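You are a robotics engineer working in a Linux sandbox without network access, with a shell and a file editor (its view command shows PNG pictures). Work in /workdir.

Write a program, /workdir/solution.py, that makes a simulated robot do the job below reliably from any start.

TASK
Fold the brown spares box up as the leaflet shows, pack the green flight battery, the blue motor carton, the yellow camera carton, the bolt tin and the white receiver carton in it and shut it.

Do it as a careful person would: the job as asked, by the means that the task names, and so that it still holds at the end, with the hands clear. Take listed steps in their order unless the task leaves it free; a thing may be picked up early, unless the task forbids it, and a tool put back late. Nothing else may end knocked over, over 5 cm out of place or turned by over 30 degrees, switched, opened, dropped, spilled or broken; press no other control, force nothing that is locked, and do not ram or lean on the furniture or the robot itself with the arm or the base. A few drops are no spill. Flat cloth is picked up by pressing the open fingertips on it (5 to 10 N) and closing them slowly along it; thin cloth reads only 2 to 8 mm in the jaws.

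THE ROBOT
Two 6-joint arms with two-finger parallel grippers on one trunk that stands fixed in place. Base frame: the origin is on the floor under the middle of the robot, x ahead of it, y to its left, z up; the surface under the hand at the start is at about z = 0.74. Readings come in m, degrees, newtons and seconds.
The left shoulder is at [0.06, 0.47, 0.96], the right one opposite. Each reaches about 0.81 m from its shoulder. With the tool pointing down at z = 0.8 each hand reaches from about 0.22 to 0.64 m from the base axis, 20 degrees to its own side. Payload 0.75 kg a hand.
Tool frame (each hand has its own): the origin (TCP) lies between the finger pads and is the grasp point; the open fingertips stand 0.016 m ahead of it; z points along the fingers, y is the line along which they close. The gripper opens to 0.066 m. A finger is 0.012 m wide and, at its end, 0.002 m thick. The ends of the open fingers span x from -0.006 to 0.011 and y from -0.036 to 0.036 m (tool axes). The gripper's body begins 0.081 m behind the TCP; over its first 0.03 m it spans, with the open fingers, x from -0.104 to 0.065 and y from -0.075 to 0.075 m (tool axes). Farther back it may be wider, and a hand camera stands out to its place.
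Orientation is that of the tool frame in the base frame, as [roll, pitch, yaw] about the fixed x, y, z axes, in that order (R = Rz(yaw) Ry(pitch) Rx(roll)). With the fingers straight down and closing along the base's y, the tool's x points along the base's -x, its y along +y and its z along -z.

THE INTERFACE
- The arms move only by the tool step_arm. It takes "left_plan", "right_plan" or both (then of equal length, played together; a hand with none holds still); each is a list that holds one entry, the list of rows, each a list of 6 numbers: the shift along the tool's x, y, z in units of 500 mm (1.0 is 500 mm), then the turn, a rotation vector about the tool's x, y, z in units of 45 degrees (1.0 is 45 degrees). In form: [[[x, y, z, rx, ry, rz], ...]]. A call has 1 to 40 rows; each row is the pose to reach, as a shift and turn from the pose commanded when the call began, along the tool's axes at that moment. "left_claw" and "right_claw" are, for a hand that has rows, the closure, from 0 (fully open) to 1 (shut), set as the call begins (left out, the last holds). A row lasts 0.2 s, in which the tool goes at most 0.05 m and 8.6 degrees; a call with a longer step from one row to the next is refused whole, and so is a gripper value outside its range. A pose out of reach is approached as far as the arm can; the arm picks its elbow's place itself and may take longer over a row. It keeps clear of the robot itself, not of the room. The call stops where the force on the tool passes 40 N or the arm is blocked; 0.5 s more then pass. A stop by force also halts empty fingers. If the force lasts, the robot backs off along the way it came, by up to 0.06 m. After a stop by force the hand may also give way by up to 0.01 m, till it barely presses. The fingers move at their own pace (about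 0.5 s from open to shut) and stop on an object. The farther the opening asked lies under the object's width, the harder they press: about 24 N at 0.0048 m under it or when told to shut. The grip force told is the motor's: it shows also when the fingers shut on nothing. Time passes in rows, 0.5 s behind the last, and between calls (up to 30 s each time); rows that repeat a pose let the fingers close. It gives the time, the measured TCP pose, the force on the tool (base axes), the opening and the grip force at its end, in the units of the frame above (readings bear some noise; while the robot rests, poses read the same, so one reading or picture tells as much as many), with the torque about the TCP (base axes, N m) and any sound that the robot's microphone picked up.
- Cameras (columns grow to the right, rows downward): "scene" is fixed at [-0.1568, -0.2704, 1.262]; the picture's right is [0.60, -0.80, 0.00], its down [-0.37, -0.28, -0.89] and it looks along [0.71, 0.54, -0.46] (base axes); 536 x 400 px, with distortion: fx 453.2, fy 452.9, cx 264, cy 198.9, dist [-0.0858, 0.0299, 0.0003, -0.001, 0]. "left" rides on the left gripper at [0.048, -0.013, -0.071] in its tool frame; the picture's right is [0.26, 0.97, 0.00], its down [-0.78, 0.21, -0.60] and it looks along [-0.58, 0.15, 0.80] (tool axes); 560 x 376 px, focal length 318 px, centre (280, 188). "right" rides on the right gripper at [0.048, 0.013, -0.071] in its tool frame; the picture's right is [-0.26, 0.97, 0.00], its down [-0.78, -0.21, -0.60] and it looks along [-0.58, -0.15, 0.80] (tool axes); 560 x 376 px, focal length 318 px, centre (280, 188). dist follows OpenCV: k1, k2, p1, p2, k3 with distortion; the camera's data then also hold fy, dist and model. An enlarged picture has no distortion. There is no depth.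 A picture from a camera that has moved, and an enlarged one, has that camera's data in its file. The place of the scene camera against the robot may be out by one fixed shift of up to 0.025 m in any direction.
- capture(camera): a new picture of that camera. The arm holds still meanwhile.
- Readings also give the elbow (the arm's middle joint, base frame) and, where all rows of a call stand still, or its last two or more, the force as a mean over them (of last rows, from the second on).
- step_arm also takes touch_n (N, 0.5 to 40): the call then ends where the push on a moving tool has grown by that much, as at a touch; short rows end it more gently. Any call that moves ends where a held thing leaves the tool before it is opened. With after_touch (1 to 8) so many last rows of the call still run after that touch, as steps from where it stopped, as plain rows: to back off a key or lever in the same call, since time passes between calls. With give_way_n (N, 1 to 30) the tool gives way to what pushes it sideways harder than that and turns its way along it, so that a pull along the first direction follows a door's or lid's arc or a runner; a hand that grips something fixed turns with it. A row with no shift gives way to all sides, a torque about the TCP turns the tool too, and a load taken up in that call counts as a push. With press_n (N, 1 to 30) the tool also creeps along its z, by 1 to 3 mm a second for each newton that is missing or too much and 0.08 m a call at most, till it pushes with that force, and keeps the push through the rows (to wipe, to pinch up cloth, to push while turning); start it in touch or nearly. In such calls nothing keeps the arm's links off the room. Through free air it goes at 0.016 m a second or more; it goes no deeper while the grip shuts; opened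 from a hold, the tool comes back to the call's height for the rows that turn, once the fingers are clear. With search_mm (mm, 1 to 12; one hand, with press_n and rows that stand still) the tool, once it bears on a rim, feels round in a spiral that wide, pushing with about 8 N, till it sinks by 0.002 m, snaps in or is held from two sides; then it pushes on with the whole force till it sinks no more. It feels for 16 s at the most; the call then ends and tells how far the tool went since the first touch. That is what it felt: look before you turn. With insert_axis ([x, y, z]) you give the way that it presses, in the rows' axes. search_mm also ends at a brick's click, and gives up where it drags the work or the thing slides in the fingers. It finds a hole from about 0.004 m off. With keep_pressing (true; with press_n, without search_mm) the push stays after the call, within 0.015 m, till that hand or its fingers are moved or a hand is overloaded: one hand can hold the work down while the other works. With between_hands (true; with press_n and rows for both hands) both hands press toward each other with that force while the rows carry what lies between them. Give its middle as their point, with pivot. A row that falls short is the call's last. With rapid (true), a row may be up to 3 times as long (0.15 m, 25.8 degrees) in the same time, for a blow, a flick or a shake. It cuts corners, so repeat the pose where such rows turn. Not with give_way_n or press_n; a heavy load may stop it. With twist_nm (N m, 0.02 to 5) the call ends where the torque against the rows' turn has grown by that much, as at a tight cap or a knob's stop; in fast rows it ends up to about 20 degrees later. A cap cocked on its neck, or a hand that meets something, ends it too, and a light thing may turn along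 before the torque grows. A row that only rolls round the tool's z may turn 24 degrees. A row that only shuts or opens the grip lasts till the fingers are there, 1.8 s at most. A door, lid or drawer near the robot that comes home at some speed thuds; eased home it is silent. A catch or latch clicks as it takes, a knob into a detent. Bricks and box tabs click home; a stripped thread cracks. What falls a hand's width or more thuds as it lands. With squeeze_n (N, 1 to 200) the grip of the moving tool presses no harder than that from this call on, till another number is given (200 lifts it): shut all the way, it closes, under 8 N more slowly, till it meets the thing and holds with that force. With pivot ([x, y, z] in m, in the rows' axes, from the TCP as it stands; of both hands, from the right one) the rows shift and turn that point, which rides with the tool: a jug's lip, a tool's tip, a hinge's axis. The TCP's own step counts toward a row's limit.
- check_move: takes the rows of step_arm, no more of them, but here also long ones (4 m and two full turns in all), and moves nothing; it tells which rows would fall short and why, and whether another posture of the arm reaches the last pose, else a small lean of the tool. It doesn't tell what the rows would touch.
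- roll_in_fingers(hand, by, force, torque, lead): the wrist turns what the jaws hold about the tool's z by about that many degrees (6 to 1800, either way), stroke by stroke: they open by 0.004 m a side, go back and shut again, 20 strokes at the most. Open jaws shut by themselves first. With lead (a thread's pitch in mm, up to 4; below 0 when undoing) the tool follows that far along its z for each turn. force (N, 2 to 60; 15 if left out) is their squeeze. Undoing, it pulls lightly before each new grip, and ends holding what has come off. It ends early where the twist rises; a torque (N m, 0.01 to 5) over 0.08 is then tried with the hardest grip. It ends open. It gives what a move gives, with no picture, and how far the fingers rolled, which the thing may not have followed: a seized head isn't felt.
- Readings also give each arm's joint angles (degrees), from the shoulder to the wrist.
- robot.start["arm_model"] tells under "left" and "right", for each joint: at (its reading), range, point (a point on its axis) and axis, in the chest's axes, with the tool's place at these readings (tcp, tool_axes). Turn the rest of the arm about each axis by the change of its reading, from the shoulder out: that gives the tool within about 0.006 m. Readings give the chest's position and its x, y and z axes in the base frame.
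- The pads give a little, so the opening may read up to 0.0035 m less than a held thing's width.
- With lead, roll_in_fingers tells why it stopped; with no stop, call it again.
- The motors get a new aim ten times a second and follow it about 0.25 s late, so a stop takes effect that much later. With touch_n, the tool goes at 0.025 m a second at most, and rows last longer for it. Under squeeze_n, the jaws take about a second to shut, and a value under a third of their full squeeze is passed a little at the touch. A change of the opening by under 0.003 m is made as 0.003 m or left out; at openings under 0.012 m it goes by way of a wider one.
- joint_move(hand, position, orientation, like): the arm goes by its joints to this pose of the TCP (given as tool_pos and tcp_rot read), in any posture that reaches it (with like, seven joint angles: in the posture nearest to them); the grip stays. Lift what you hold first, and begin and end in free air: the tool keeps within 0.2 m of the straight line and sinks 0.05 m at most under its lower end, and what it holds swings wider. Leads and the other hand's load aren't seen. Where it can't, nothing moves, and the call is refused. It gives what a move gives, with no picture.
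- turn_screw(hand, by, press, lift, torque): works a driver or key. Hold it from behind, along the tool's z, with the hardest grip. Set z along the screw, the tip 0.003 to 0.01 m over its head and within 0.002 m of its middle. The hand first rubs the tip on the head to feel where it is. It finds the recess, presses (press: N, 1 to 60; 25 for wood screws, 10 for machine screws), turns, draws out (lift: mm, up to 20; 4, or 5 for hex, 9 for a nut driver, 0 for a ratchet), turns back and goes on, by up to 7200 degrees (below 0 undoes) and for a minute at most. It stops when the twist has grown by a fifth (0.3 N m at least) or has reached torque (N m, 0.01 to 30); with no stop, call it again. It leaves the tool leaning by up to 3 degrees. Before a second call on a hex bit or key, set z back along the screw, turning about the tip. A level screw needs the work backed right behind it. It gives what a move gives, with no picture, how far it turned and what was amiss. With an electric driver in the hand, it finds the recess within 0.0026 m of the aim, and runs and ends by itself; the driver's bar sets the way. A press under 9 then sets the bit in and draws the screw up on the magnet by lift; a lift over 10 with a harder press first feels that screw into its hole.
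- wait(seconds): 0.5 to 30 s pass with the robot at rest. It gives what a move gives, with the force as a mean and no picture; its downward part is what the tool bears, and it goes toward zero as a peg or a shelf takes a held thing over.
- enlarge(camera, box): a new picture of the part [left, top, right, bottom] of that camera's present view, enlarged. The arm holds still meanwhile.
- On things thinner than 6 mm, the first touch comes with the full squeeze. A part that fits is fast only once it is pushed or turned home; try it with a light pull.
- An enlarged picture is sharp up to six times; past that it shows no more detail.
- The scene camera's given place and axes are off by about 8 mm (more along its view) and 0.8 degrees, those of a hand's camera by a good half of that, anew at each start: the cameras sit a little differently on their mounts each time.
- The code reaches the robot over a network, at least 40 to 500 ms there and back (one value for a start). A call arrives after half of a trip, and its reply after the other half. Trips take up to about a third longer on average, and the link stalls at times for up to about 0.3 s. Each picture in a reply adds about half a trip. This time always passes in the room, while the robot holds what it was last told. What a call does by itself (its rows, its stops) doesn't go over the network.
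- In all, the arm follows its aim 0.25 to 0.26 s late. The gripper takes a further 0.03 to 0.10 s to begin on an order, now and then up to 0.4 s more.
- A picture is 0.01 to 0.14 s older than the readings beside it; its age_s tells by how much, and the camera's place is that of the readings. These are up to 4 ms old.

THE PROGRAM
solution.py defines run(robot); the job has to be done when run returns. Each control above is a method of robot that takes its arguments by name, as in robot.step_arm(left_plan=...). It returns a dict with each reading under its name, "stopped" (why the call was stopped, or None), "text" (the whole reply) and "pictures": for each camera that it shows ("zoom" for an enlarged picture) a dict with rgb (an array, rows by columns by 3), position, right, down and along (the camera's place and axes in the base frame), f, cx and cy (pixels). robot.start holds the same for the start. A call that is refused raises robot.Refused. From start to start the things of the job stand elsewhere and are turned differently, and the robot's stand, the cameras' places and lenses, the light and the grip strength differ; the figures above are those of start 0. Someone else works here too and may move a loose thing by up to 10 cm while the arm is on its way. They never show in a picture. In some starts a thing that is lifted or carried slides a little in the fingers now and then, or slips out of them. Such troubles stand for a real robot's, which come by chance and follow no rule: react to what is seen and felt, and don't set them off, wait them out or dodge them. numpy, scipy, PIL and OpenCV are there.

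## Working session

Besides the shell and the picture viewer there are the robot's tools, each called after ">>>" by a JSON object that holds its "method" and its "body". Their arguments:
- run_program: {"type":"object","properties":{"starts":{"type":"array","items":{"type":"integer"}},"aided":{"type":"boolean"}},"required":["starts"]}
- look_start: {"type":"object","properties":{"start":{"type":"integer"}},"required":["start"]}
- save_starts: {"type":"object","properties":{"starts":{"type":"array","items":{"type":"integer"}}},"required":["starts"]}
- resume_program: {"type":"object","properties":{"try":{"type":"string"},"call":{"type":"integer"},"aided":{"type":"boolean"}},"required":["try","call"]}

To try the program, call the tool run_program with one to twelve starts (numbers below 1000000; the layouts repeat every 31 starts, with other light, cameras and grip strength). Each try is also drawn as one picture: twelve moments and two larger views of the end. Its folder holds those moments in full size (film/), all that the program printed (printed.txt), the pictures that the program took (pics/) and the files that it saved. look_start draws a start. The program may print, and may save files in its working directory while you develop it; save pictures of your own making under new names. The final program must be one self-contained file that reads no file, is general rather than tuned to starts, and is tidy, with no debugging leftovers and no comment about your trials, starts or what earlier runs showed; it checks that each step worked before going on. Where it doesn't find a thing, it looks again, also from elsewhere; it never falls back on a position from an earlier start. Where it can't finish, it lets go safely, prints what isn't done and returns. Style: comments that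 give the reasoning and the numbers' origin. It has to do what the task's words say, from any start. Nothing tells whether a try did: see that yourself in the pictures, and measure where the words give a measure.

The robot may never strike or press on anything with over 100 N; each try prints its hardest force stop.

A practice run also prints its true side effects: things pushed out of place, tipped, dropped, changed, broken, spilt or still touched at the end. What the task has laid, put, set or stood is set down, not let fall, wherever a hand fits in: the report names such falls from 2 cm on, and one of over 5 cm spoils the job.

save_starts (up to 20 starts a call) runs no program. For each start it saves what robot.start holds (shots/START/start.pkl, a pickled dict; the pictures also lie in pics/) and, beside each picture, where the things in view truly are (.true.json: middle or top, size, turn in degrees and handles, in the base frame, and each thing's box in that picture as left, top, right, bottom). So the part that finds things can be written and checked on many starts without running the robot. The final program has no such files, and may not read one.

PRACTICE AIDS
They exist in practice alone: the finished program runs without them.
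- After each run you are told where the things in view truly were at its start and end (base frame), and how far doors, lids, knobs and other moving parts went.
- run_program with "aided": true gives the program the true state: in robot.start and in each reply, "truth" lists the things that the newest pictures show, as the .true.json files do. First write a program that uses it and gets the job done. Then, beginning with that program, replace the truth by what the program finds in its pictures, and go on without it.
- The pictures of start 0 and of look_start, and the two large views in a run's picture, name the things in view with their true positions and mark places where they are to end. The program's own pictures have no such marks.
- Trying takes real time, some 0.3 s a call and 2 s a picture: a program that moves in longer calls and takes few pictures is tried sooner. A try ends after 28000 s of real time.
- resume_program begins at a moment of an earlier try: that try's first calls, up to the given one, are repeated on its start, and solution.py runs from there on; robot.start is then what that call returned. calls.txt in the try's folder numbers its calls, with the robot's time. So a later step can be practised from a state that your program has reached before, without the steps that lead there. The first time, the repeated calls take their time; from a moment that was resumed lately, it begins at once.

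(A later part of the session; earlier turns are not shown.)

```bash
cd /workdir && cat src/goods.py src/bench.py src/survey.py
```

```text
from track import *
# ---------------------------------------------------------------- finding the goods

class Block:
    """Something box-shaped that stands on its 'place'."""

    def __init__(self, place, size):
        self.place, self.size = place, np.array(size, float)

    def distance(self, points):
        d = np.abs(apply(inv(self.place), points) - self.size * Z / 2) - self.size / 2
        return np.linalg.norm(np.maximum(d, 0), axis=-1) + np.minimum(d.max(-1), 0)


# Length, width and height (mm) as pictures show them, and the paint: the range of its hue (degrees)
# and its least saturation; None for white or bare metal.
TIN = "bolt tin"
GOODS = {
    "green flight battery": ((75, 34, 29), (95, 158, 0.22)),
    "blue motor carton": ((44, 44, 27), (205, 248, 0.42)),
    "yellow camera carton": ((50, 36, 26), (42, 68, 0.53)),
    TIN: ((45, 45, 20), None),
    "white receiver carton": ((42, 30, 20), None),
}
BOARD = 6 * MM  # thickness of the wooden board that they come on


def is_round(name, size):
    return name == TIN and size[0] == size[1]


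def paint(shot, hue):
    """1 where a picture has this hue; for None, where it is grey and brighter than the table, as
    the tops of the tin (1.3 to 1.5 times) and of the white carton (1.6) are."""
    if hue is None:
        light, brown, tint = colours(shot)
        return np.float32(np.clip((light - 1.1) / 0.16, 0, 1) * (np.abs(brown) < 0.05) * (np.abs(tint) < 0.06))
    h, s, v = cv2.split(cv2.cvtColor(np.float32(cv2.GaussianBlur(shot["rgb"], (3, 3), 0)), cv2.COLOR_RGB2HSV))
    return np.float32((h > hue[0]) & (h < hue[1]) & (s > hue[2]) & (v > 50))


def match(shot, name, size, foot, around, reach, cell, headings):
    """Lay the picture on a level plane through the thing and slide its outline over that, up to
    'reach' from 'around'. A coloured thing shows its sides too, a bright one only its top.
    Returns the share of the outline that is filled, less that of a rim round it, and the place."""
    hue, half = GOODS[name][1], int(0.06 / cell)
    steps = np.arange(-int(reach / cell) - half, int(reach / cell) + half + 1) * cell
    level = foot + size[2] * (1 if hue is None else 0.5)
    plane = np.dstack(np.meshgrid(around[0] + steps, around[1] + steps, level, indexing="ij"))
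    points = apply(inv(shot["pose"]), plane)
    uv = pixels(shot, points)
    seen = in_view(shot, uv) & (points[..., 2] > 0.05)

    def disc(diameter):
        return cv2.getStructuringElement(cv2.MORPH_ELLIPSE, (int(diameter / cell) | 1,) * 2)

    # The print leaves holes and notches in the paint; the hull of each small patch is free of them.
    image = sample(paint(shot, hue) * shot["open"], uv) * seen
    image = cv2.morphologyEx(np.uint8(image > 0.35), cv2.MORPH_CLOSE, disc(0.008))
    for patch in cv2.findContours(image, cv2.RETR_EXTERNAL, cv2.CHAIN_APPROX_SIMPLE)[0]:
        if cv2.minEnclosingCircle(patch)[1] * cell < 0.06:
            cv2.fillConvexPoly(image, cv2.convexHull(patch), 1)
    ray = np.r_[around[:2], level] - shot["pose"][:3, 3]
    aside = ray[:2] / ray[2] * (foot + size[2] - level)
    circle = is_round(name, size)
    angles = np.radians(range(0, 360, 10) if circle else range(45, 360, 90))
    outline = np.c_[np.cos(angles), np.sin(angles)] * size[:2] / (2 if circle else np.sqrt(2))
    found = []
    for heading in headings[:1] if circle else headings:
        corners = outline @ spin(2, heading)[:2, :2].T
        cells = np.vstack([corners + aside, corners - aside])[:, ::-1] / cell + half
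        inside = cv2.fillConvexPoly(np.zeros((2 * half + 1,) * 2, np.uint8), cv2.convexHull(np.int32(cells * 16)), 1, shift=4)
        rim = cv2.dilate(inside, disc(0.014)) - inside
        fits = cv2.matchTemplate(np.float32(image), np.float32(inside / inside.sum() - rim / rim.sum()), cv2.TM_CCORR)
        found.append((fits.max(), heading, np.unravel_index(fits.argmax(), fits.shape)))
    share, heading, (i, j) = max(found)
    return share, on_table(*plane[i + half, j + half, :2], heading, foot)


def spot(shot, name, size, table, around, reach):
    """How well the thing fits anywhere within 'reach' of 'around', and the thing as it lies there."""
    _, place = match(shot, name, size, table, around, reach, 3 * MM, np.radians(range(0, 180, 15)))
    angles = np.radians(range(0, 360, 10))
    ring = apply(place, np.c_[np.cos(angles), np.sin(angles), 0 * angles] * (size / 2 + 0.012))
    foot = table + BOARD * ((sample(evidence(shot), pixels(shot, apply(inv(shot["pose"]), ring))[None]) > 0.5).mean() > 0.3)
    share, place = match(shot, name, size, foot, place[:3, 3], 0.012, MM, np.radians(range(0, 180, 3)))
    for other, (its_size, hue) in GOODS.items():  # the tin and the white carton differ in shape only
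        if hue == GOODS[name][1] and other != name:
            if match(shot, other, np.array(its_size) * MM, foot, place[:3, 3], 0.008, MM, np.radians(range(0, 180, 6)))[0] > share:
                return 0.0, None
    return share, Block(place, size)
from goods import *
# ---------------------------------------------------------------- the work place

PARK = np.radians([5, 0, 75, 0, 95, 0])  # hand high beside the work, clear of the other arm
TRUNK = Block(pose(), (0.36, 1.2, 0.93))  # the robot keeps its hands out of this (from check_move)


def ease(arm, poses):
    """The least margin of the joints over the poses; more than 20 degrees is of no use."""
    q, least = None, 20.0
    for T in poses:
        q = arm.solve(T, q)
        if q is None:
            return -180.0
        least = min(least, arm.margin(q))
    return least


def viewpoint(arm, eye, target, right):
    """The tool pose that puts the hand's camera at 'eye', with 'target' a little above the middle
    of its picture, where the fingers hide the least."""
    z = unit(target - eye)
    x = unit(right - z * np.dot(right, z))
    return pose(np.c_[x, np.cross(z, x), z] @ spin(0, np.radians(-8)), eye) @ inv(arm.mount)


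class Bench:
    """What is known of the table, the box and the goods, and the free moves among them."""

    def __init__(self, rig):
        self.rig, self.ground = rig, Ground(0.74)
        self.box, self.goods = None, {}

    def blocks(self, arm, but=None):
        """The robot itself and the goods."""
        other = self.rig.other(arm).goal
        return [TRUNK, Block(other @ pose(p=(-0.02, 0, -0.2)), (0.17, 0.15, 0.14)),
                Block(other @ pose(p=(0, 0, -0.06)), (0.05, 0.1, 0.076))] + [t for name, t in self.goods.items() if name != but]

    def panels(self):
        spans = {name: (p.outline.min(0), p.outline.max(0)) for name, p in PANELS.items()}
        return [Block(self.box.frame(name) @ pose(p=np.r_[(low + high) / 2, 0]), np.r_[high - low, CARD])
                for name, (low, high) in spans.items()]

    def room(self, poses, blocks, width=OPEN, spared=0.0):
        """How far the hand, but for the last 'spared' m of its fingers, keeps from all things at each
        pose. What is only known as a patch on the table is taken as 6.5 cm high, and as 30 cm at
        the back, where the leaflet stands."""
        skin = hand_points(width)
        skin = skin[skin[:, 2] <= TIP[2] - spared]
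        points = np.array([apply(T, skin) for T in poses])
        height = points[..., 2] - self.ground.height
        apart = np.maximum(self.ground.at(self.ground.to_tall, points), height - np.where(points[..., 0] > 0.66, 0.3, 0.065))
        over = height + 0.8 * np.maximum(skin[:, 2] + 0.01, 0)  # the tips may touch the table
        return np.min([apart, over] + [b.distance(points) for b in blocks], axis=(0, 2))

    def best(self, arm, options, what, width=OPEN):
        """Of the options (cost, poses, way) for work on the box, the way that leaves the joints
        the most margin and the hand 8 mm of room."""
        blocks, panels, top, way = self.blocks(arm), self.panels(), -np.inf, None
        for score, poses, this in sorted(((ease(arm, p) - cost, p, w) for cost, p, w in options), key=lambda o: -o[0]):
            if score <= top:
                break
            room = min(self.room(poses, blocks, width).min(), self.room(poses, panels, width, 0.075).min())
            score -= max(8 - room / MM, 0)
            if score > top:
                top, way = score, this
        if top < -25:
            raise Trouble(f"the {arm.side} hand finds no way to {what}")
        return way, top

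    def travel(self, arm, goal, width=None, carried=None):
        """A free move to a pose or to joint angles. It is straight in the joints but for the
        shoulder, which lifts the hand over what is in the way."""
        rig, blocks = self.rig, self.blocks(arm, carried) + self.panels()
        if arm.lost:
            rig.jump(arm, arm.q)
        start, end = arm.aim, arm.solve(goal) if np.ndim(goal) == 2 else goal
        if end is None:
            raise Trouble(f"the {arm.side} hand does not reach {goal[:3, 3].round(3)}")
        t = np.linspace(0, 1, 19)
        ways = []
        for lift in np.radians(range(0, 41, 5)):
            path = start + np.outer(t, end - start) - np.outer(np.minimum(6 * np.minimum(t, 1 - t), 1) * lift, np.eye(6)[1])
            rooms = self.room([arm.true(q) for q in path], blocks)
            wanted = np.minimum(0.05 if carried else 0.035, np.minimum(rooms[0] + 0.05 * t, rooms[-1] + 0.05 * (1 - t)) - 0.003)
            ways.append((min((rooms - wanted).min(), 0) - lift * MM, path))
            if np.all(rooms > wanted):
                break
        rig.swing(arm, *max(ways, key=lambda way: way[0])[1][[3, 15, 18]], width=width)

    def withdraw(self, arm):
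        """Let go where the hand is, and leave: first back along the fingers, then up."""
        arm.press, arm.pinning, arm.aim = 0.0, False, arm.q
        back = arm.now @ pose(p=-Z * 0.02)
        self.rig.move(arm, shifted(arm.now, Z * 3 * MM), width=min(arm.width + 0.014, OPEN), squeeze_n=200)
        for rise in (0.07, 0.04, 0.01):
            if ease(arm, [back, shifted(back, Z * rise)]) > -4:
                self.rig.move(arm, back, shifted(back, Z * rise), step=0.015)
                break

    def until(self, done, step, what, tries=3):
        """Repeat a step until the check says that it has worked."""
        for _ in range(tries):
            try:
                step()
            except Trouble as trouble:
                print(f"{what}: {trouble}")
                for arm in self.rig.arms:
                    if not arm.pinning and arm.now[2, 3] < self.ground.height + 0.14:
                        self.withdraw(arm)
            if done():
                return
        raise Trouble(f"could not {what}")

    def view(self, arm, target, slant=(0, 0, 0), distance=0.24):
        """A picture of this point, from above or, as 'slant' has it, from one side."""
        options = []
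        for aside in [np.zeros(3)] + [rot(Z, a) @ X * r for a in range(0, 360, 45) for r in (0.25, 0.55, 0.9)]:
            for roll in range(0, 360, 30):
                T = viewpoint(arm, target + distance * unit(Z + slant + aside), target, rot(Z, roll) @ X)
                q = arm.solve(T)
                if arm.margin(q) > 3 and q[4] > 0.4:
                    options.append((np.linalg.norm((q - arm.aim) * [2, 2, 1, 1, 1, 0.7]) + 5 * np.linalg.norm(aside), T))
        blocks = self.blocks(arm) + self.panels()
        for _, T in sorted(options, key=lambda option: option[0]):
            if self.room([T], blocks)[0] > 0.025:
                self.travel(arm, T, OPEN)
                return self.rig.look(arm)
        raise Trouble(f"the {arm.side} hand finds no view of {target.round(2)}")

    def track(self, point=(0, 0, 0), loose=None, slant=(0, 0, 0), spread=(0.22, 0.22, 0)):
        """Look at this point of the box (mm, its axes) from two sides and bring its model up to date.
        Where the pictures do not bear the model out, look again from farther off and other sides."""
        arm, loose = self.rig.left, loose or {}
        for turn, distance in ((0, 0.32), (90, 0.4), (0, 0.32), (45, 0.4), (90, 0.32), (135, 0.4), (45, 0.32)):
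            target = apply(self.box.place, np.array(point) * MM)
            slants = [self.box.place[:3, :3] @ (slant + k * rot(Z, turn) @ spread) for k in (-1, 1)]
            slants.sort(key=lambda s: -np.dot(s, arm.now[:3, 3] - target))
            shots = [self.view(arm, target, s, distance) for s in slants]
            share, box = refit(self.box, shots, loose)
            if share < 0.85:  # it may have been pushed or moved
                places = [shifted(self.box.place, rot(Z, a) @ X * 0.02) for a in range(0, 360, 90)] + [self.ground.find(self.box, shots)[0]]
                fits = [refit(Box(place, self.box.angle), shots, loose) for place in places]
                share, box = max([(share + 0.03, box)] + fits, key=lambda fit: fit[0])
            if share > 0.65:
                jump, self.box = gap(box.place, self.box.place)[0], box
                if distance < 0.35 and jump < 0.05:
                    return self.box.angle
        raise Trouble("the box is not to be seen as expected")

    def nearer(self, point):
        """The arm that looks after this part of the table; the other one makes room."""
        arm = self.rig.right if point[1] < 0.03 else self.rig.left
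        self.make_room(arm, point)
        return arm

    def make_room(self, arm, point):
        other = self.rig.other(arm)
        if abs(other.now[1, 3] - point[1]) < 0.3:
            self.travel(other, PARK)

    def sight(self, arm, name, point):
        """Look straight down at this point. If the thing lies there, on any of its faces, note how."""
        shot = self.view(arm, np.r_[point[:2], self.ground.height + 0.025], distance=0.2)
        size = np.array(GOODS[name][0]) * MM
        fits = [spot(shot, name, size, self.ground.height, point, 0.05)]
        if fits[0][0] < 0.88:
            for order in ([0, 2, 1], [1, 2, 0]):
                share, thing = spot(shot, name, size[order], self.ground.height, point, 0.05)
                fits.append((share - 0.05, thing))
        share, thing = max(fits, key=lambda fit: fit[0])
        if share > 0.72:
            self.goods[name] = thing
        return share > 0.72

    def seek(self, names):
        """Look for these goods: where they were last seen, then all over the table, from the right on.
        What looks like one of them from afar gets a close look."""
        missing = list(names)
        stations = [self.goods[name].place[:2, 3] for name in names if name in self.goods]
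        stations += [(x, y) for y in (-0.18, -0.33, 0.0, 0.18, 0.36, 0.54) for x in (0.37, 0.53)]
        for station in stations:
            arm = self.nearer(station)
            shot = self.view(arm, np.r_[station, self.ground.height], distance=0.3)
            self.ground.add(shot, self.box)
            for name in list(missing):
                share, thing = spot(shot, name, np.array(GOODS[name][0]) * MM, self.ground.height, station, 0.16)
                if share > 0.35 and thing.place[0, 3] < 0.67 and self.sight(arm, name, thing.place[:3, 3]):
                    missing.remove(name)
            if not missing:
                return
        raise Trouble(f"the {' and the '.join(missing)} could not be found")
from bench import *
# ---------------------------------------------------------------- looking round

def survey_poses(arm, blank, seed, count=7):
    """Views of the blank that lie far apart in the joints, so that each zero error shows."""
    rng, found = np.random.default_rng(seed), []
    rim = apply(blank, rim_points(OUTLINE)[0])
    for _ in range(1500):
        target = apply(blank, [0, rng.uniform(-0.05, 0.22), 0])
        eye = target + rng.uniform([-0.2, -0.35, 0.2], [0.1, 0.35, 0.34])
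        T = viewpoint(arm, eye, target, rot(Z, rng.uniform(0, 360)) @ X)
        q = arm.solve(T)
        if (arm.margin(q) > 8 and abs(q[3]) < 1.2 and T[2, 2] < -0.55 and T[2, 3] > blank[2, 3] + 0.13
                and 0.29 < T[0, 3] < 0.52 and apply(T, [-0.11, 0, -0.1])[0] < 0.6):
            p = apply(inv(T @ arm.mount), rim)
            # The fingers hide the picture's lower corners.
            clear = (p[:, 2] > 0) & (np.abs(p[:, 0]) < 0.8 * p[:, 2]) & (np.abs(p[:, 1]) < 0.55 * p[:, 2])
            clear &= (p[:, 1] < -0.2 * p[:, 2]) | (np.abs(p[:, 0]) < 0.35 * p[:, 2])
            found.append((clear.sum(), q))
    found = [q for _, q in sorted(found, key=lambda f: -f[0])[:max(2 * count, len(found) // 2)]]
    chosen = found[:1]
    while len(chosen) < min(count, len(found)):
        chosen.append(max(found, key=lambda q: min(np.linalg.norm((q - c) * [2, 2, 1, 1.5, 1.5, 0.7]) for c in chosen)))
    return sorted(chosen, key=lambda q: q[5])


def survey(bench):
    """Find the blank, calibrate both arms on it, find the goods and map the table."""
    rig, flat, ground = bench.rig, Box(np.eye(4)), bench.ground
    for arm in rig.arms:
        rig.jump(arm, PARK)
    blank, share = ground.find(flat, [rig.look()])
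    for attempt in range(3):
        if attempt or share < 0.4:  # look for it with the hands' cameras
            shots = []
            for arm in rig.arms:
                for turn in (-25, 15, 50):
                    rig.swing(arm, PARK + np.radians([turn, -10, 0, 0, -25, 0]), width=OPEN)
                    shots.append(rig.look(arm))
                rig.swing(arm, PARK)
            blank = ground.find(flat, shots)[0]
        shots = {arm: [] for arm in rig.arms}
        for arm in rig.arms:
            for q in survey_poses(arm, blank, attempt):
                rig.swing(arm, q, width=OPEN)
                shot = rig.look(arm)
                shots[arm].append(shot | {"blank": ground.find(flat, [shot], blank)[0]})
            rig.swing(arm, PARK)
        blank, counts, misfit = calibrate(shots, blank)
        if min(counts.values()) >= 4 and misfit < 1.3:
            break
        for arm in rig.arms:
            arm.zero, arm.seat, arm.mount = np.zeros(6), np.eye(4), arm.told_mount
    else:
        raise Trouble("the flat box was not found")
    bench.box, bench.ground = Box(blank), Ground(blank[2, 3])
    for arm in rig.arms:
        for shot in shots[arm]:
            bench.ground.add(shot | {"pose": arm.true(shot["q"]) @ arm.mount}, bench.box)
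    bench.ground.clear(bench.box)
    bench.ground.update()
    bench.seek(GOODS)
    bench.ground.update(bench.goods.values())
    bench.travel(rig.right, PARK)
```

```bash
cd /workdir && cat src/fold.py
```

```text
from survey import *
# ---------------------------------------------------------------- creasing

INNER, MIDDLE, OUTER = -1, 0, 1


class Stance:
    """A hand that works across a crease: the jaws close at right angles to it.

    Places are in mm from the crease: x outward, z up. 'roll' tips the hand's top inward, about
    the crease. Free choices, made for the arm's sake: which finger is the outer one ('flip'),
    a lean about the line along which the jaws close, and the place along the crease."""

    def __init__(self, arm, frame, flip=1, lean=0, along=0):
        self.arm, self.frame, self.flip, self.lean, self.along = arm, frame, flip, lean, along

    def tip(self, which, width):
        """The lowest point of that fingertip; its edge is 10 mm wide."""
        return finger(which * self.flip, width * MM) + X * 5 * MM * np.clip(-self.lean / 5, -1, 1)

    def at(self, which, x, z, roll, width):
        R = self.frame[:3, :3] @ spin(1, -np.radians(roll))
        R = tool(np.zeros(3), np.zeros(3), -R[:, 2], self.flip * R[:, 0])[:3, :3] @ spin(1, np.radians(self.lean))
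        return pose(R, apply(self.frame, np.array([x, self.along, z]) * MM) - R @ self.tip(which, width))

    def where(self, which):
        """x and z of a fingertip, as the readings have it."""
        return apply(inv(self.frame) @ self.arm.now, self.tip(which, self.arm.width / MM))[::2] / MM

    def go(self, rig, key, step=0.012, **options):
        for _ in range(2):
            try:
                return rig.move(self.arm, self.at(*key), step=step, about=self.tip(key[0], key[4]), **options)
            except Slipped:  # card that slides on a finger ends the call early
                continue

    def lag(self, key):
        """How far (mm) the fingertip has stayed above its aim."""
        return self.where(key[0])[1] - key[2]


def stance(bench, name, keys, places=(0,), most_lean=30):
    """The left hand's best stance at this crease for these poses, and how good it is."""
    options = [Stance(bench.rig.left, bench.box.crease(name), flip, lean, along) for flip in (1, -1)
               for lean in range(-most_lean, most_lean + 1, 10) for along in places]
    return bench.best(bench.rig.left, [(abs(s.lean) / 2 + abs(s.along) / 8, [s.at(*key) for key in keys], s) for s in options],
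                      f"work at the {name}")


def polar(r, angle, out=0.0):
    """The point r mm up a panel that stands at this angle, 'out' mm off its outer side."""
    a = np.radians(angle)
    return r * np.cos(a) + out * np.sin(a), r * np.sin(a) - out * np.cos(a)


def sprung(angle):
    """Where a crease comes to rest after it was bent this far (measured on this card)."""
    return 0.6 * (angle - 13)


PRESS = 17  # N on the fingertip that holds the blank down


def bear(rig, st, which, x, z, roll, width, force=PRESS):
    """Set one fingertip down at x, z and press with it. Returns where the readings have it."""
    arm, tip = st.arm, st.tip(which, width)
    arm.press, arm.drag = 0, np.zeros(3)
    path = rig.trace(arm, [st.at(which, x, z + 4, roll, width), st.at(which, x, z, roll, width)], 0.005, tip)
    rig.play({arm: path}, loaded=True, rest=0)
    arm.press, arm.press_at = force, tip
    rig.play({arm: [arm.aim]}, loaded=True, rest=0)
    return st.where(which)


class Rocker:
    """A hand whose inner fingertip pins the blank beside a crease while the hand rolls about that
    tip and the jaws move. Both jaws move alike, so the hand has to go along with them."""

    def __init__(self, bench, st, back, wide, height):
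        self.rig, self.st, self.arm, self.roll = bench.rig, st, st.arm, 0.0
        rig = self.rig
        bench.travel(st.arm, st.at(INNER, -back, height + 40, 0, wide), OPEN)
        rig.move(st.arm, st.at(INNER, -back, height + 18, 0, wide), st.at(INNER, -back, height + 8, 0, wide),
                 step=0.015, width=wide * MM, squeeze_n=200)
        x, z = -back - 0.7 * (st.where(INNER)[0] + back), 0.0
        if height < 3:
            # The outer tip has to graze the table, which may end before the panel does. So both
            # tips feel the card, and the hand rolls till the outer one is the card's 3 mm lower.
            outer = bear(rig, st, OUTER, x + 0.6 * wide, 0, -4, wide, 8)[1]
            st.arm.press = 0
            st.go(rig, (OUTER, x + 0.6 * wide, 8, 0, wide), loaded=True, rest=0)
            st.go(rig, (INNER, x, 8, 0, wide), loaded=True, rest=0)
            z = bear(rig, st, INNER, x, 0, 2, wide, 8)[1]
            self.roll = np.degrees((outer - 2.9 - z) / wide)
        self.x, self.z = bear(rig, st, INNER, x, z, self.roll, wide)

    @property
    def width(self):
        return self.arm.width / MM

    def to(self, roll, width, shut=0.0, squeeze=7, pace=3.5, press=PRESS):
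        """Roll while the jaws go to 'width'; they are told to shut by 'shut' mm more. Under 8 N
        they close 2.8 mm in a row, and they open faster than the arm can follow."""
        st, arm = self.st, self.arm
        for _ in range(2):
            n = int(max(abs(roll - self.roll) / pace, (self.width - width) / 2.8)) + 1
            path = [arm.aim]
            for k in range(1, n + 1):
                w = width if width > self.width else self.width + (width - self.width) * k / n
                path.append(arm.solve(st.at(INNER, self.x, self.z, self.roll + (roll - self.roll) * k / n, w), path[-1]))
                if path[-1] is None:
                    raise Trouble(f"the {arm.side} hand cannot roll there")
            arm.press, arm.press_at = press, st.tip(INNER, width)
            # While the jaws squeeze, a pull inward moves their load from the pinning finger to the outer one.
            arm.drag = -st.frame[:3, 0] * (0.33 if shut else 0)
            try:
                self.rig.play({arm: path[1:]}, {arm: (width - shut) * MM}, loaded=True, rest=0, squeeze_n=squeeze)
                self.roll = roll
                break
            except Slipped:  # the panel's edge has begun to slide on the finger, as it has to
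                x, z = st.where(OUTER) - st.where(INNER)
                self.roll = np.degrees(np.arctan2(z, x))

    def leave(self):
        """Ease off and open in steps: a rolled hand that opens at once rams its lower fingertip into
        the table. The blank stays pinned until the panel has sprung back."""
        self.to(self.roll, min(self.width + 3, 66), squeeze=200, press=7)
        for _ in range(6):
            width = min(self.width + 8 / np.sin(np.radians(max(self.roll, 20))), 66)
            self.to(self.roll, width, squeeze=200, press=7)
            if width > 58:
                break
        self.arm.press = 0
        back = self.arm.goal @ pose(p=-Z * 0.025)
        self.rig.move(self.arm, back, shifted(back, Z * 0.04), step=0.015, rest=0)


def carried(length, back, up, roll):
    """The opening at this roll if the panel's edge sticks to the outer finger 'up' mm above the tip."""
    a = np.radians(roll)
    along, across = back * np.cos(a), back * np.sin(a) + up
    return along + np.sqrt(max(length ** 2 - across ** 2, 0))


def peel(bench, st, length, back):
    """Raise a flat panel: the outer fingertip grips its 3 mm cut edge and carries it round."""
    hand = Rocker(bench, st, back, min(back + length + 7, 66), 0)
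    level = hand.roll
    hand.to(level, back + length, 8, 11)
    hand.to(level + 4, hand.width, 8, 11, pace=1)
    hand.to(20, hand.width - 1, 7, 11)
    hand.to(42, hand.width - 3.5, 5, 9)
    hand.leave()
    return 48


def bend(bench, st, length, angle, limit):
    """Take a low panel on: it is carried by its edge, since that slides on the finger only when
    50 degrees steeper than the hand's roll. If it gets steep enough so, the closing jaws push it
    round the crease. Returns the angle that it aimed at."""
    edge, height = polar(length, angle, 1.5)
    back = 61.5 - edge
    hand = Rocker(bench, st, back, 66, height)
    hand.to(0, back + edge - 2, 6)
    short = back + edge - hand.width
    for roll in (22, 44):
        hand.to(roll, max(carried(length, back, height - 3, roll) - short, hand.width - 10), 2)
    most = 44 + np.degrees(np.arcsin(min((0.7 * back + height - 3) / length, 1)))
    if most > 86:
        most = min(limit, 128)
        width = back * np.sin(np.radians(most - 5)) / np.sin(np.radians(most - 49))
        while hand.width > width + 2:
            before, step = hand.width, min(12, hand.width - width)
            hand.to(44, before - step)
            if hand.width > before - 0.4 * step:
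                break
    hand.leave()
    return most


def take_panel(rig, T, squeeze=200):
    """The left hand goes the last bit to a panel and shuts on it."""
    rig.move(rig.left, T, step=0.015, rest=0)
    rig.grip(rig.left, 0, rows=4, squeeze_n=squeeze)
    if not 1 * MM < rig.left.width < 14 * MM:
        raise Trouble("the card is not between the jaws")


def fold_over(bench, name, length, most):
    """Take a standing panel by its faces and turn it about its crease. The hand can follow it to
    135 degrees; from there the upper fingertip presses it on."""
    rig, arm, angle = bench.rig, bench.rig.left, bench.box.angle[name]
    start, rest = max(angle, 78), sprung(most) + 3
    askew = np.radians(start - angle)

    def held(a, r=length - 11):
        return MIDDLE, *polar(r, a), a - 90, 3

    def pushed(a):
        return OUTER, *polar(length - 11, a, 1.5), 45, 12

    st = stance(bench, name, [held(start, length + 35), held(start), held(110), held(135)], (0, 25, -25))[0]
    bench.travel(arm, st.at(*held(start, length + 35)), (24 + 2 * length * np.sin(askew)) * MM)
    take_panel(rig, st.at(*held(start, length * np.cos(askew) - 11)))
    rig.move(arm, *[st.at(*held(a)) for a in np.linspace(start, min(most, 135), 7)], step=0.014)
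    if most > 137:
        # At 137 degrees the roots of a side's ears meet the floor; each degree more takes 2 N.
        for a, force in ((137, 2), (144, 11), (148, 17), (152, 22), (155, 26)):
            arm.press, arm.press_at, arm.drag = force, st.tip(OUTER, 12), -st.frame[:3, 0] * 0.3
            st.go(rig, pushed(a), 0.005, width=12 * MM, loaded=True)
            if np.linalg.norm(arm.force) > 28:  # the robot stops at 40 N
                break
        arm.press = 0
        st.go(rig, pushed(135), 0.005, loaded=True, rest=0)
        st.go(rig, held(135), 0.005, width=0, loaded=True)
    rig.move(arm, *[st.at(*held(a)) for a in np.linspace(min(most, 135), rest, 5)], step=0.014)
    rig.grip(arm, 24 * MM, rows=1)
    st.go(rig, held(rest, length + 35), 0.02, rest=0)
    return most


# For each kind of panel: its length and the pin's place behind the crease for the first lift (mm), the
# angle at which it has to rest at the least, and how far it is bent for that. The sides must stand
# upright, or their ears prop the inner wall. Wings and flap are left short: their spring holds the lid.
CREASING = {"side": (51.5, 8, 77, 150), "wing": (43, 8, 58, 125), "flap": (44, 8, 68, 132), "top": (57.3, 3.5, 30, 85)}
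ROCKING = [(INNER, -10, 0, 0, 66), (INNER, -10, 0, 44, 50), (INNER, -30, 0, 0, 66), (INNER, -30, 0, 44, 25), (INNER, -20, 80, 0, 66)]


def crease(bench, name):
    """Card springs back by almost half, and the jaws span little more than a panel, so the panel
    is taken up in three or four goes, with a look after each."""
    length, back, least, most = CREASING[name.split()[-1]]
    point = apply(PANELS[name].crease, -X * 0.03) / MM

    def stands():
        return bench.track(point, {name: (0, 93)})[name] >= least

    def go():
        angle = bench.box.angle[name]
        if angle > 52:
            reached = fold_over(bench, name, length, most)
        else:
            st = stance(bench, name, ROCKING, (0, 25, -25))[0]
            reached = peel(bench, st, length, back) if angle < 8 else bend(bench, st, length, angle, most)
        bench.box = bench.box.bent({name: sprung(reached)})

    bench.track(point)
    bench.until(stands, go, f"fold the {name} up", 10)


# ---------------------------------------------------------------- moving the box

def berth(bench, y, extra, name):
    """A way to the best place for the box; none if it is well where it is. Near x = 0.42, with the
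    lid to the right, the left arm reaches every crease. 'extra' are points (mm) where the fingers will
    need room. Where the table is crowded, the crease that comes next, 'name', goes first: the hand
    has to pin it on the table and within 0.52 m of the shoulder, also when rolled inward."""
    box, ground = bench.box, bench.ground
    skin = np.vstack(Box(np.eye(4), box.angle).slabs())[::2]
    needed = np.vstack([skin, np.pad(extra, ((0, 0), (0, 1))) * MM])
    now = np.r_[box.place[:2, 3], np.degrees(heading_of(box.place)) % 360]

    def place(p):
        return on_table(p[0], p[1], np.radians(p[2]), box.place[2, 3])

    def crowding(p, points):
        points = apply(place(p), points)
        return max(0.012 - min(ground.at(ground.to_things, points).min(), points[:, 0].min() - 0.13), 0) / MM

    def cost(p):
        work = apply(place(p) @ PANELS[name].crease, np.outer([-0.008, -0.12], X))[:, :2]
        far = np.linalg.norm(work - bench.rig.left.chain.shoulder[:2], axis=1).max() - 0.52
        misses = np.r_[(p - [0.42, y, 178]) / [0.015, 0.07, 7], max(far, 0) / 0.02, max(ground.EDGE + 0.005 - work[0, 0], 0) / 0.005]
        return np.sum(misses ** 2) + crowding(p, needed) / 3

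    goal = min((np.array([x, v, a]) for x in np.arange(0.39, 0.48, 0.01) for v in np.arange(0.1, 0.47, 0.01)
                for a in range(158, 191, 4)), key=cost)
    if cost(now) < cost(goal) + 0.8:
        return []
    t = np.linspace(0, 1, 17)[:, None]
    ways = [(np.hypot(dx, dy) * 50 + abs(goal[2] + turn - now[2]) / 30, now + t * (goal + [0, 0, turn] - now) + np.sin(np.pi * t) * [dx, dy, 0])
            for dx in np.arange(-0.12, 0.1, 0.03) for dy in np.arange(-0.09, 0.1, 0.03) for turn in (-360, 0, 360)]
    return [place(p) for p in min(ways, key=lambda way: way[0] + sum(crowding(p, skin) for p in way[1]) / 4)[1]]


def wall_grips(bench, name):
    """Grips from above on a standing wall: (cost, pose in the box's axes)."""
    frame = inv(bench.box.place) @ bench.box.crease(name)
    return [(abs(lean) / 4, Stance(bench.rig.left, frame, flip, lean).at(MIDDLE, -3.2 if name == "front wall" else 1, 16, 0, 30))
            for flip in (1, -1) for lean in range(-40, 41, 10)]


def carry_by_wall(bench, poses):
    """Take the wall at the first pose, go through the others and let go."""
    rig, arm = bench.rig, bench.rig.left
    bench.travel(arm, shifted(poses[0], Z * 0.06), 36 * MM)
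    take_panel(rig, poses[0])
    rig.move(arm, *poses[1:], step=0.014)
    rig.grip(arm, 30 * MM, rows=2)
    rig.move(arm, shifted(poses[-1], Z * 0.06), step=0.02, rest=0)


def slide(bench, wall, *needs):
    """Slide the box to its berth by a standing wall, with a new grip where the wrist runs out."""
    def go():
        way = berth(bench, *needs)
        for end in (17, 12, 8, 4):
            options = [(cost, [shifted(way[0] @ G, Z * 0.06)] + [B @ G for B in way[:end]], G) for cost, G in wall_grips(bench, wall)]
            if max(ease(bench.rig.left, poses) for _, poses, _ in options) > 0:
                break
        G = bench.best(bench.rig.left, options, f"take the {wall}", 30 * MM)[0]
        carry_by_wall(bench, [B @ G for B in way[:end]])
        bench.box = Box(way[end - 1], bench.box.angle)

    def there():
        bench.track((0, 30, 0), {wall: (60, 93)} if "side" in wall else None)
        return not berth(bench, *needs)

    if berth(bench, *needs):
        bench.until(there, go, "slide the box within reach", 5)


def pin(bench):
    """The right hand holds the lid down with both open fingertips, so that the blank cannot slide."""
    rig, arm = bench.rig, bench.rig.right
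    if arm.pinning:
        return
    options = []
    for x, y in ((0, 335), (0, 295), (0, 255), (40, 335), (-40, 335)):
        point = apply(bench.box.place, np.array([x, y, 2]) * MM)
        out = unit((point - arm.chain.shoulder) * [1, 1, 0])
        for lean in range(0, 51, 10):
            for flip in (1, -1):
                T = tool(TIP + X * 5 * MM * flip * (lean > 0), point, rot(np.cross(out, Z), lean) @ -Z, flip * np.cross(Z, out))
                options.append((lean / 5 + (335 - y + abs(x)) / 20, [shifted(T, Z * 0.06), T], T))
    T = bench.best(arm, options, "hold the lid down")[0]
    bench.travel(arm, shifted(T, Z * 0.06), OPEN)
    rig.move(arm, shifted(T, Z * 0.01), step=0.02, rest=0)
    rig.move(arm, T, step=0.005, rest=0)
    arm.press, arm.press_at, arm.drag, arm.pinning = 14, TIP, np.zeros(3), True
    rig.play({arm: [arm.aim]}, loaded=True)


def unpin(bench):
    arm = bench.rig.right
    if arm.pinning:
        arm.press, arm.pinning = 0, False
        bench.rig.move(arm, shifted(arm.goal, Z * 0.01), shifted(arm.goal, Z * 0.06), step=0.015, loaded=True)
    bench.travel(arm, PARK)


# ---------------------------------------------------------------- ears and walls

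def holding(box, name, point, toward, flip, lean):
    """The tool pose that pinches this point of a panel (mm on the flat blank), with the fingers
    pointing 'toward' along the panel and leaning in its plane."""
    along = spin(2, np.radians(lean)) @ np.r_[toward, 0.0]
    return box.frame(name) @ tool(TIP, np.r_[np.array(point) * MM, CARD / 2], along, flip * Z)


def fold_ear(bench, name):
    """A push on an ear only slides the light blank, so the jaws take the ear and turn it, far enough
    for it to rest nearly square."""
    rig, arm, side, most = bench.rig, bench.rig.left, PANELS[name].parent, 160
    sx, sy = np.sign(PANELS[name].crease[:2, 3])

    def look():
        # Seen from the box's middle, an ear that is not in stands out against the table.
        return bench.track((sx * 80, sy * 80, 0), {side: (70, 93), name: (-18, 90)}, (-0.35 * sx, 0, 0))[name] > 50

    def go():
        pin(bench)
        look()
        box = bench.box
        start, wall = box.angle[name], (box.angle[side] + 88) / 2

        def poses(flip, lean):
            def at(ear, height=130):
                return holding(box.bent({name: ear, side: wall}), name, (sx * height, sy * 128), (-sx, 0), flip, lean)
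            return ([at(start, 180)] + [at(a) for a in np.linspace(start, most, 12)]
                    + [at(a) for a in np.linspace(most, sprung(most), 6)] + [at(sprung(most), 180)])

        above, held, *turn, away = bench.best(arm, [(abs(a) / 3, poses(f, a), poses(f, a)) for f in (1, -1) for a in range(-30, 31, 10)],
                                              f"take the {name}", 30 * MM)[0]
        bench.travel(arm, above, 30 * MM)
        take_panel(rig, held, 10)
        rig.move(arm, *turn, step=0.016)
        rig.grip(arm, 24 * MM, rows=1, squeeze_n=200)
        rig.move(arm, away, step=0.02, rest=0)
        bench.box = box.bent({name: sprung(most)})

    bench.until(look, go, f"turn the {name} in")


def raise_front(bench):
    """Crease the front wall and its top with the inner wall as a handle; a push would only lift the blank.
    The top has two creases 6 mm apart, and the tabs reach their slots only if the outer one has been
    bent square. A push along the front wall puts more of the load on that one."""
    rig, arm, box = bench.rig, bench.rig.left, bench.box
    front, top = max(box.angle["front wall"], 0), box.angle["wall top"]
    start = max(top, min(top + 22, 65 - front))

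    def poses(flip, lean):
        def at(front, top, reach=160):
            return holding(box.bent({"front wall": front, "wall top": top}), "inner wall", (0, -reach), (0, 1), flip, lean)
        return ([at(front, start, 235), at(front, start, 184)],
                [shifted(at(a, max(top, front + start - a), 184), -Z * 2 * MM) for a in np.linspace(front, 68, 6)] + [at(30, top, 184)],
                [at(30, top + 3)],
                [at(a, b) for a, b, _ in dip],
                [at(4, 105), at(10, 76), at(40, 70), at(66, 62), at(92, 56), at(68, 66), at(44, 76)],
                [at(44, 76, 225)])

    dip = (44, 50, 18), (45, 78, 18), (44, 102, 16), (24, 120, 13), (5, 135, 11)  # front wall, top, newtons
    options = [(abs(a) / 4, poses(f, a)) for f in (1, -1) for a in range(-30, 31, 10)]
    (above, held), lift, deeper, turn, carry, away = bench.best(arm, [(cost, sum(way, []), way) for cost, way in options],
                                                                "take the inner wall", 30 * MM)[0]
    bench.travel(arm, above, 58 * MM)
    take_panel(rig, held)
    rig.move(arm, *lift, step=0.014)
    rig.grip(arm, 44 * MM, rows=2)
    take_panel(rig, *deeper)
    for T, (a, _, force) in zip(turn, dip):
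        arm.press, arm.press_at, arm.drag = force * np.sin(np.radians(a)), TIP, box.place[:3, 1] / np.tan(np.radians(a))
        rig.move(arm, T, step=0.014, loaded=True)
    arm.press = 0
    rig.move(arm, *carry, step=0.014, loaded=True)
    rig.grip(arm, 36 * MM, rows=1)
    rig.move(arm, *away, step=0.02, rest=0)
    bench.box = box.bent({"front wall": 42, "wall top": 76})


LOCKED = {"front wall": 89.5, "wall top": 85, "inner wall": 95, "left side": 89, "right side": 89,
          "left front ear": 90, "right front ear": 90}


def roll_over(bench):
    """The open jaws push the front wall upright and sink over it like a fork, with the inner fingertip
    on the inner wall's arc. For the last 20 degrees the tabs scrape along the floor, which takes the
    jaws' whole force at the wall's very edge. True if the tabs were heard to click into their slots."""
    rig = bench.rig
    fork = [(OUTER, *key) for key in ((-1, 36, -38, 48), (0.5, 33.5, -33, 47), (0.5, 31.5, -28, 46), (1, 29.5, -25, 45.5), (1, 28, -22, 45),
                                      (1.5, 25, -16, 42), (1.5, 22, -10, 39), (1.5, 18, -4, 35), (1.5, 12, 0, 30), (1.5, 4, 3, 27))]
    start = (OUTER, 95, 36, -38, 48)
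    st = stance(bench, "front wall", [start] + fork[::3], most_lean=10)[0]
    bench.travel(st.arm, shifted(st.at(*start), Z * 0.04), 48 * MM)
    st.go(rig, start, 0.015, rest=0, squeeze_n=200)
    for key in fork:
        st.go(rig, key, 0.008 if key is fork[0] else 0.004, width=key[4] * MM, loaded=True)
        for roll in (-5, 0) * 4:  # rocking lets the ears slide back to the front wall
            if st.lag(key) < 4:
                break
            st.go(rig, (*key[:3], key[3] + roll, key[4]), 0.004, loaded=True)
    rig.text = ""
    for _ in range(4):
        for roll in (0, -6, 4):
            st.go(rig, (OUTER, 1.5, 3.5, roll, max(st.arm.width / MM - 8, 9)), 0.004, width=0, loaded=True)
        if st.arm.width < 10 * MM:
            st.go(rig, (OUTER, 3, 3.5, 0, 13), 0.004, width=13 * MM, loaded=True, rest=3)
        if "click" in rig.text:
            break
    rig.grip(st.arm, 30 * MM if "click" in rig.text else OPEN, rows=2)
    st.go(rig, (MIDDLE, -3, 90, 0, 30), 0.015)
    bench.box = bench.box.bent(LOCKED)
    return "click" in rig.text
```

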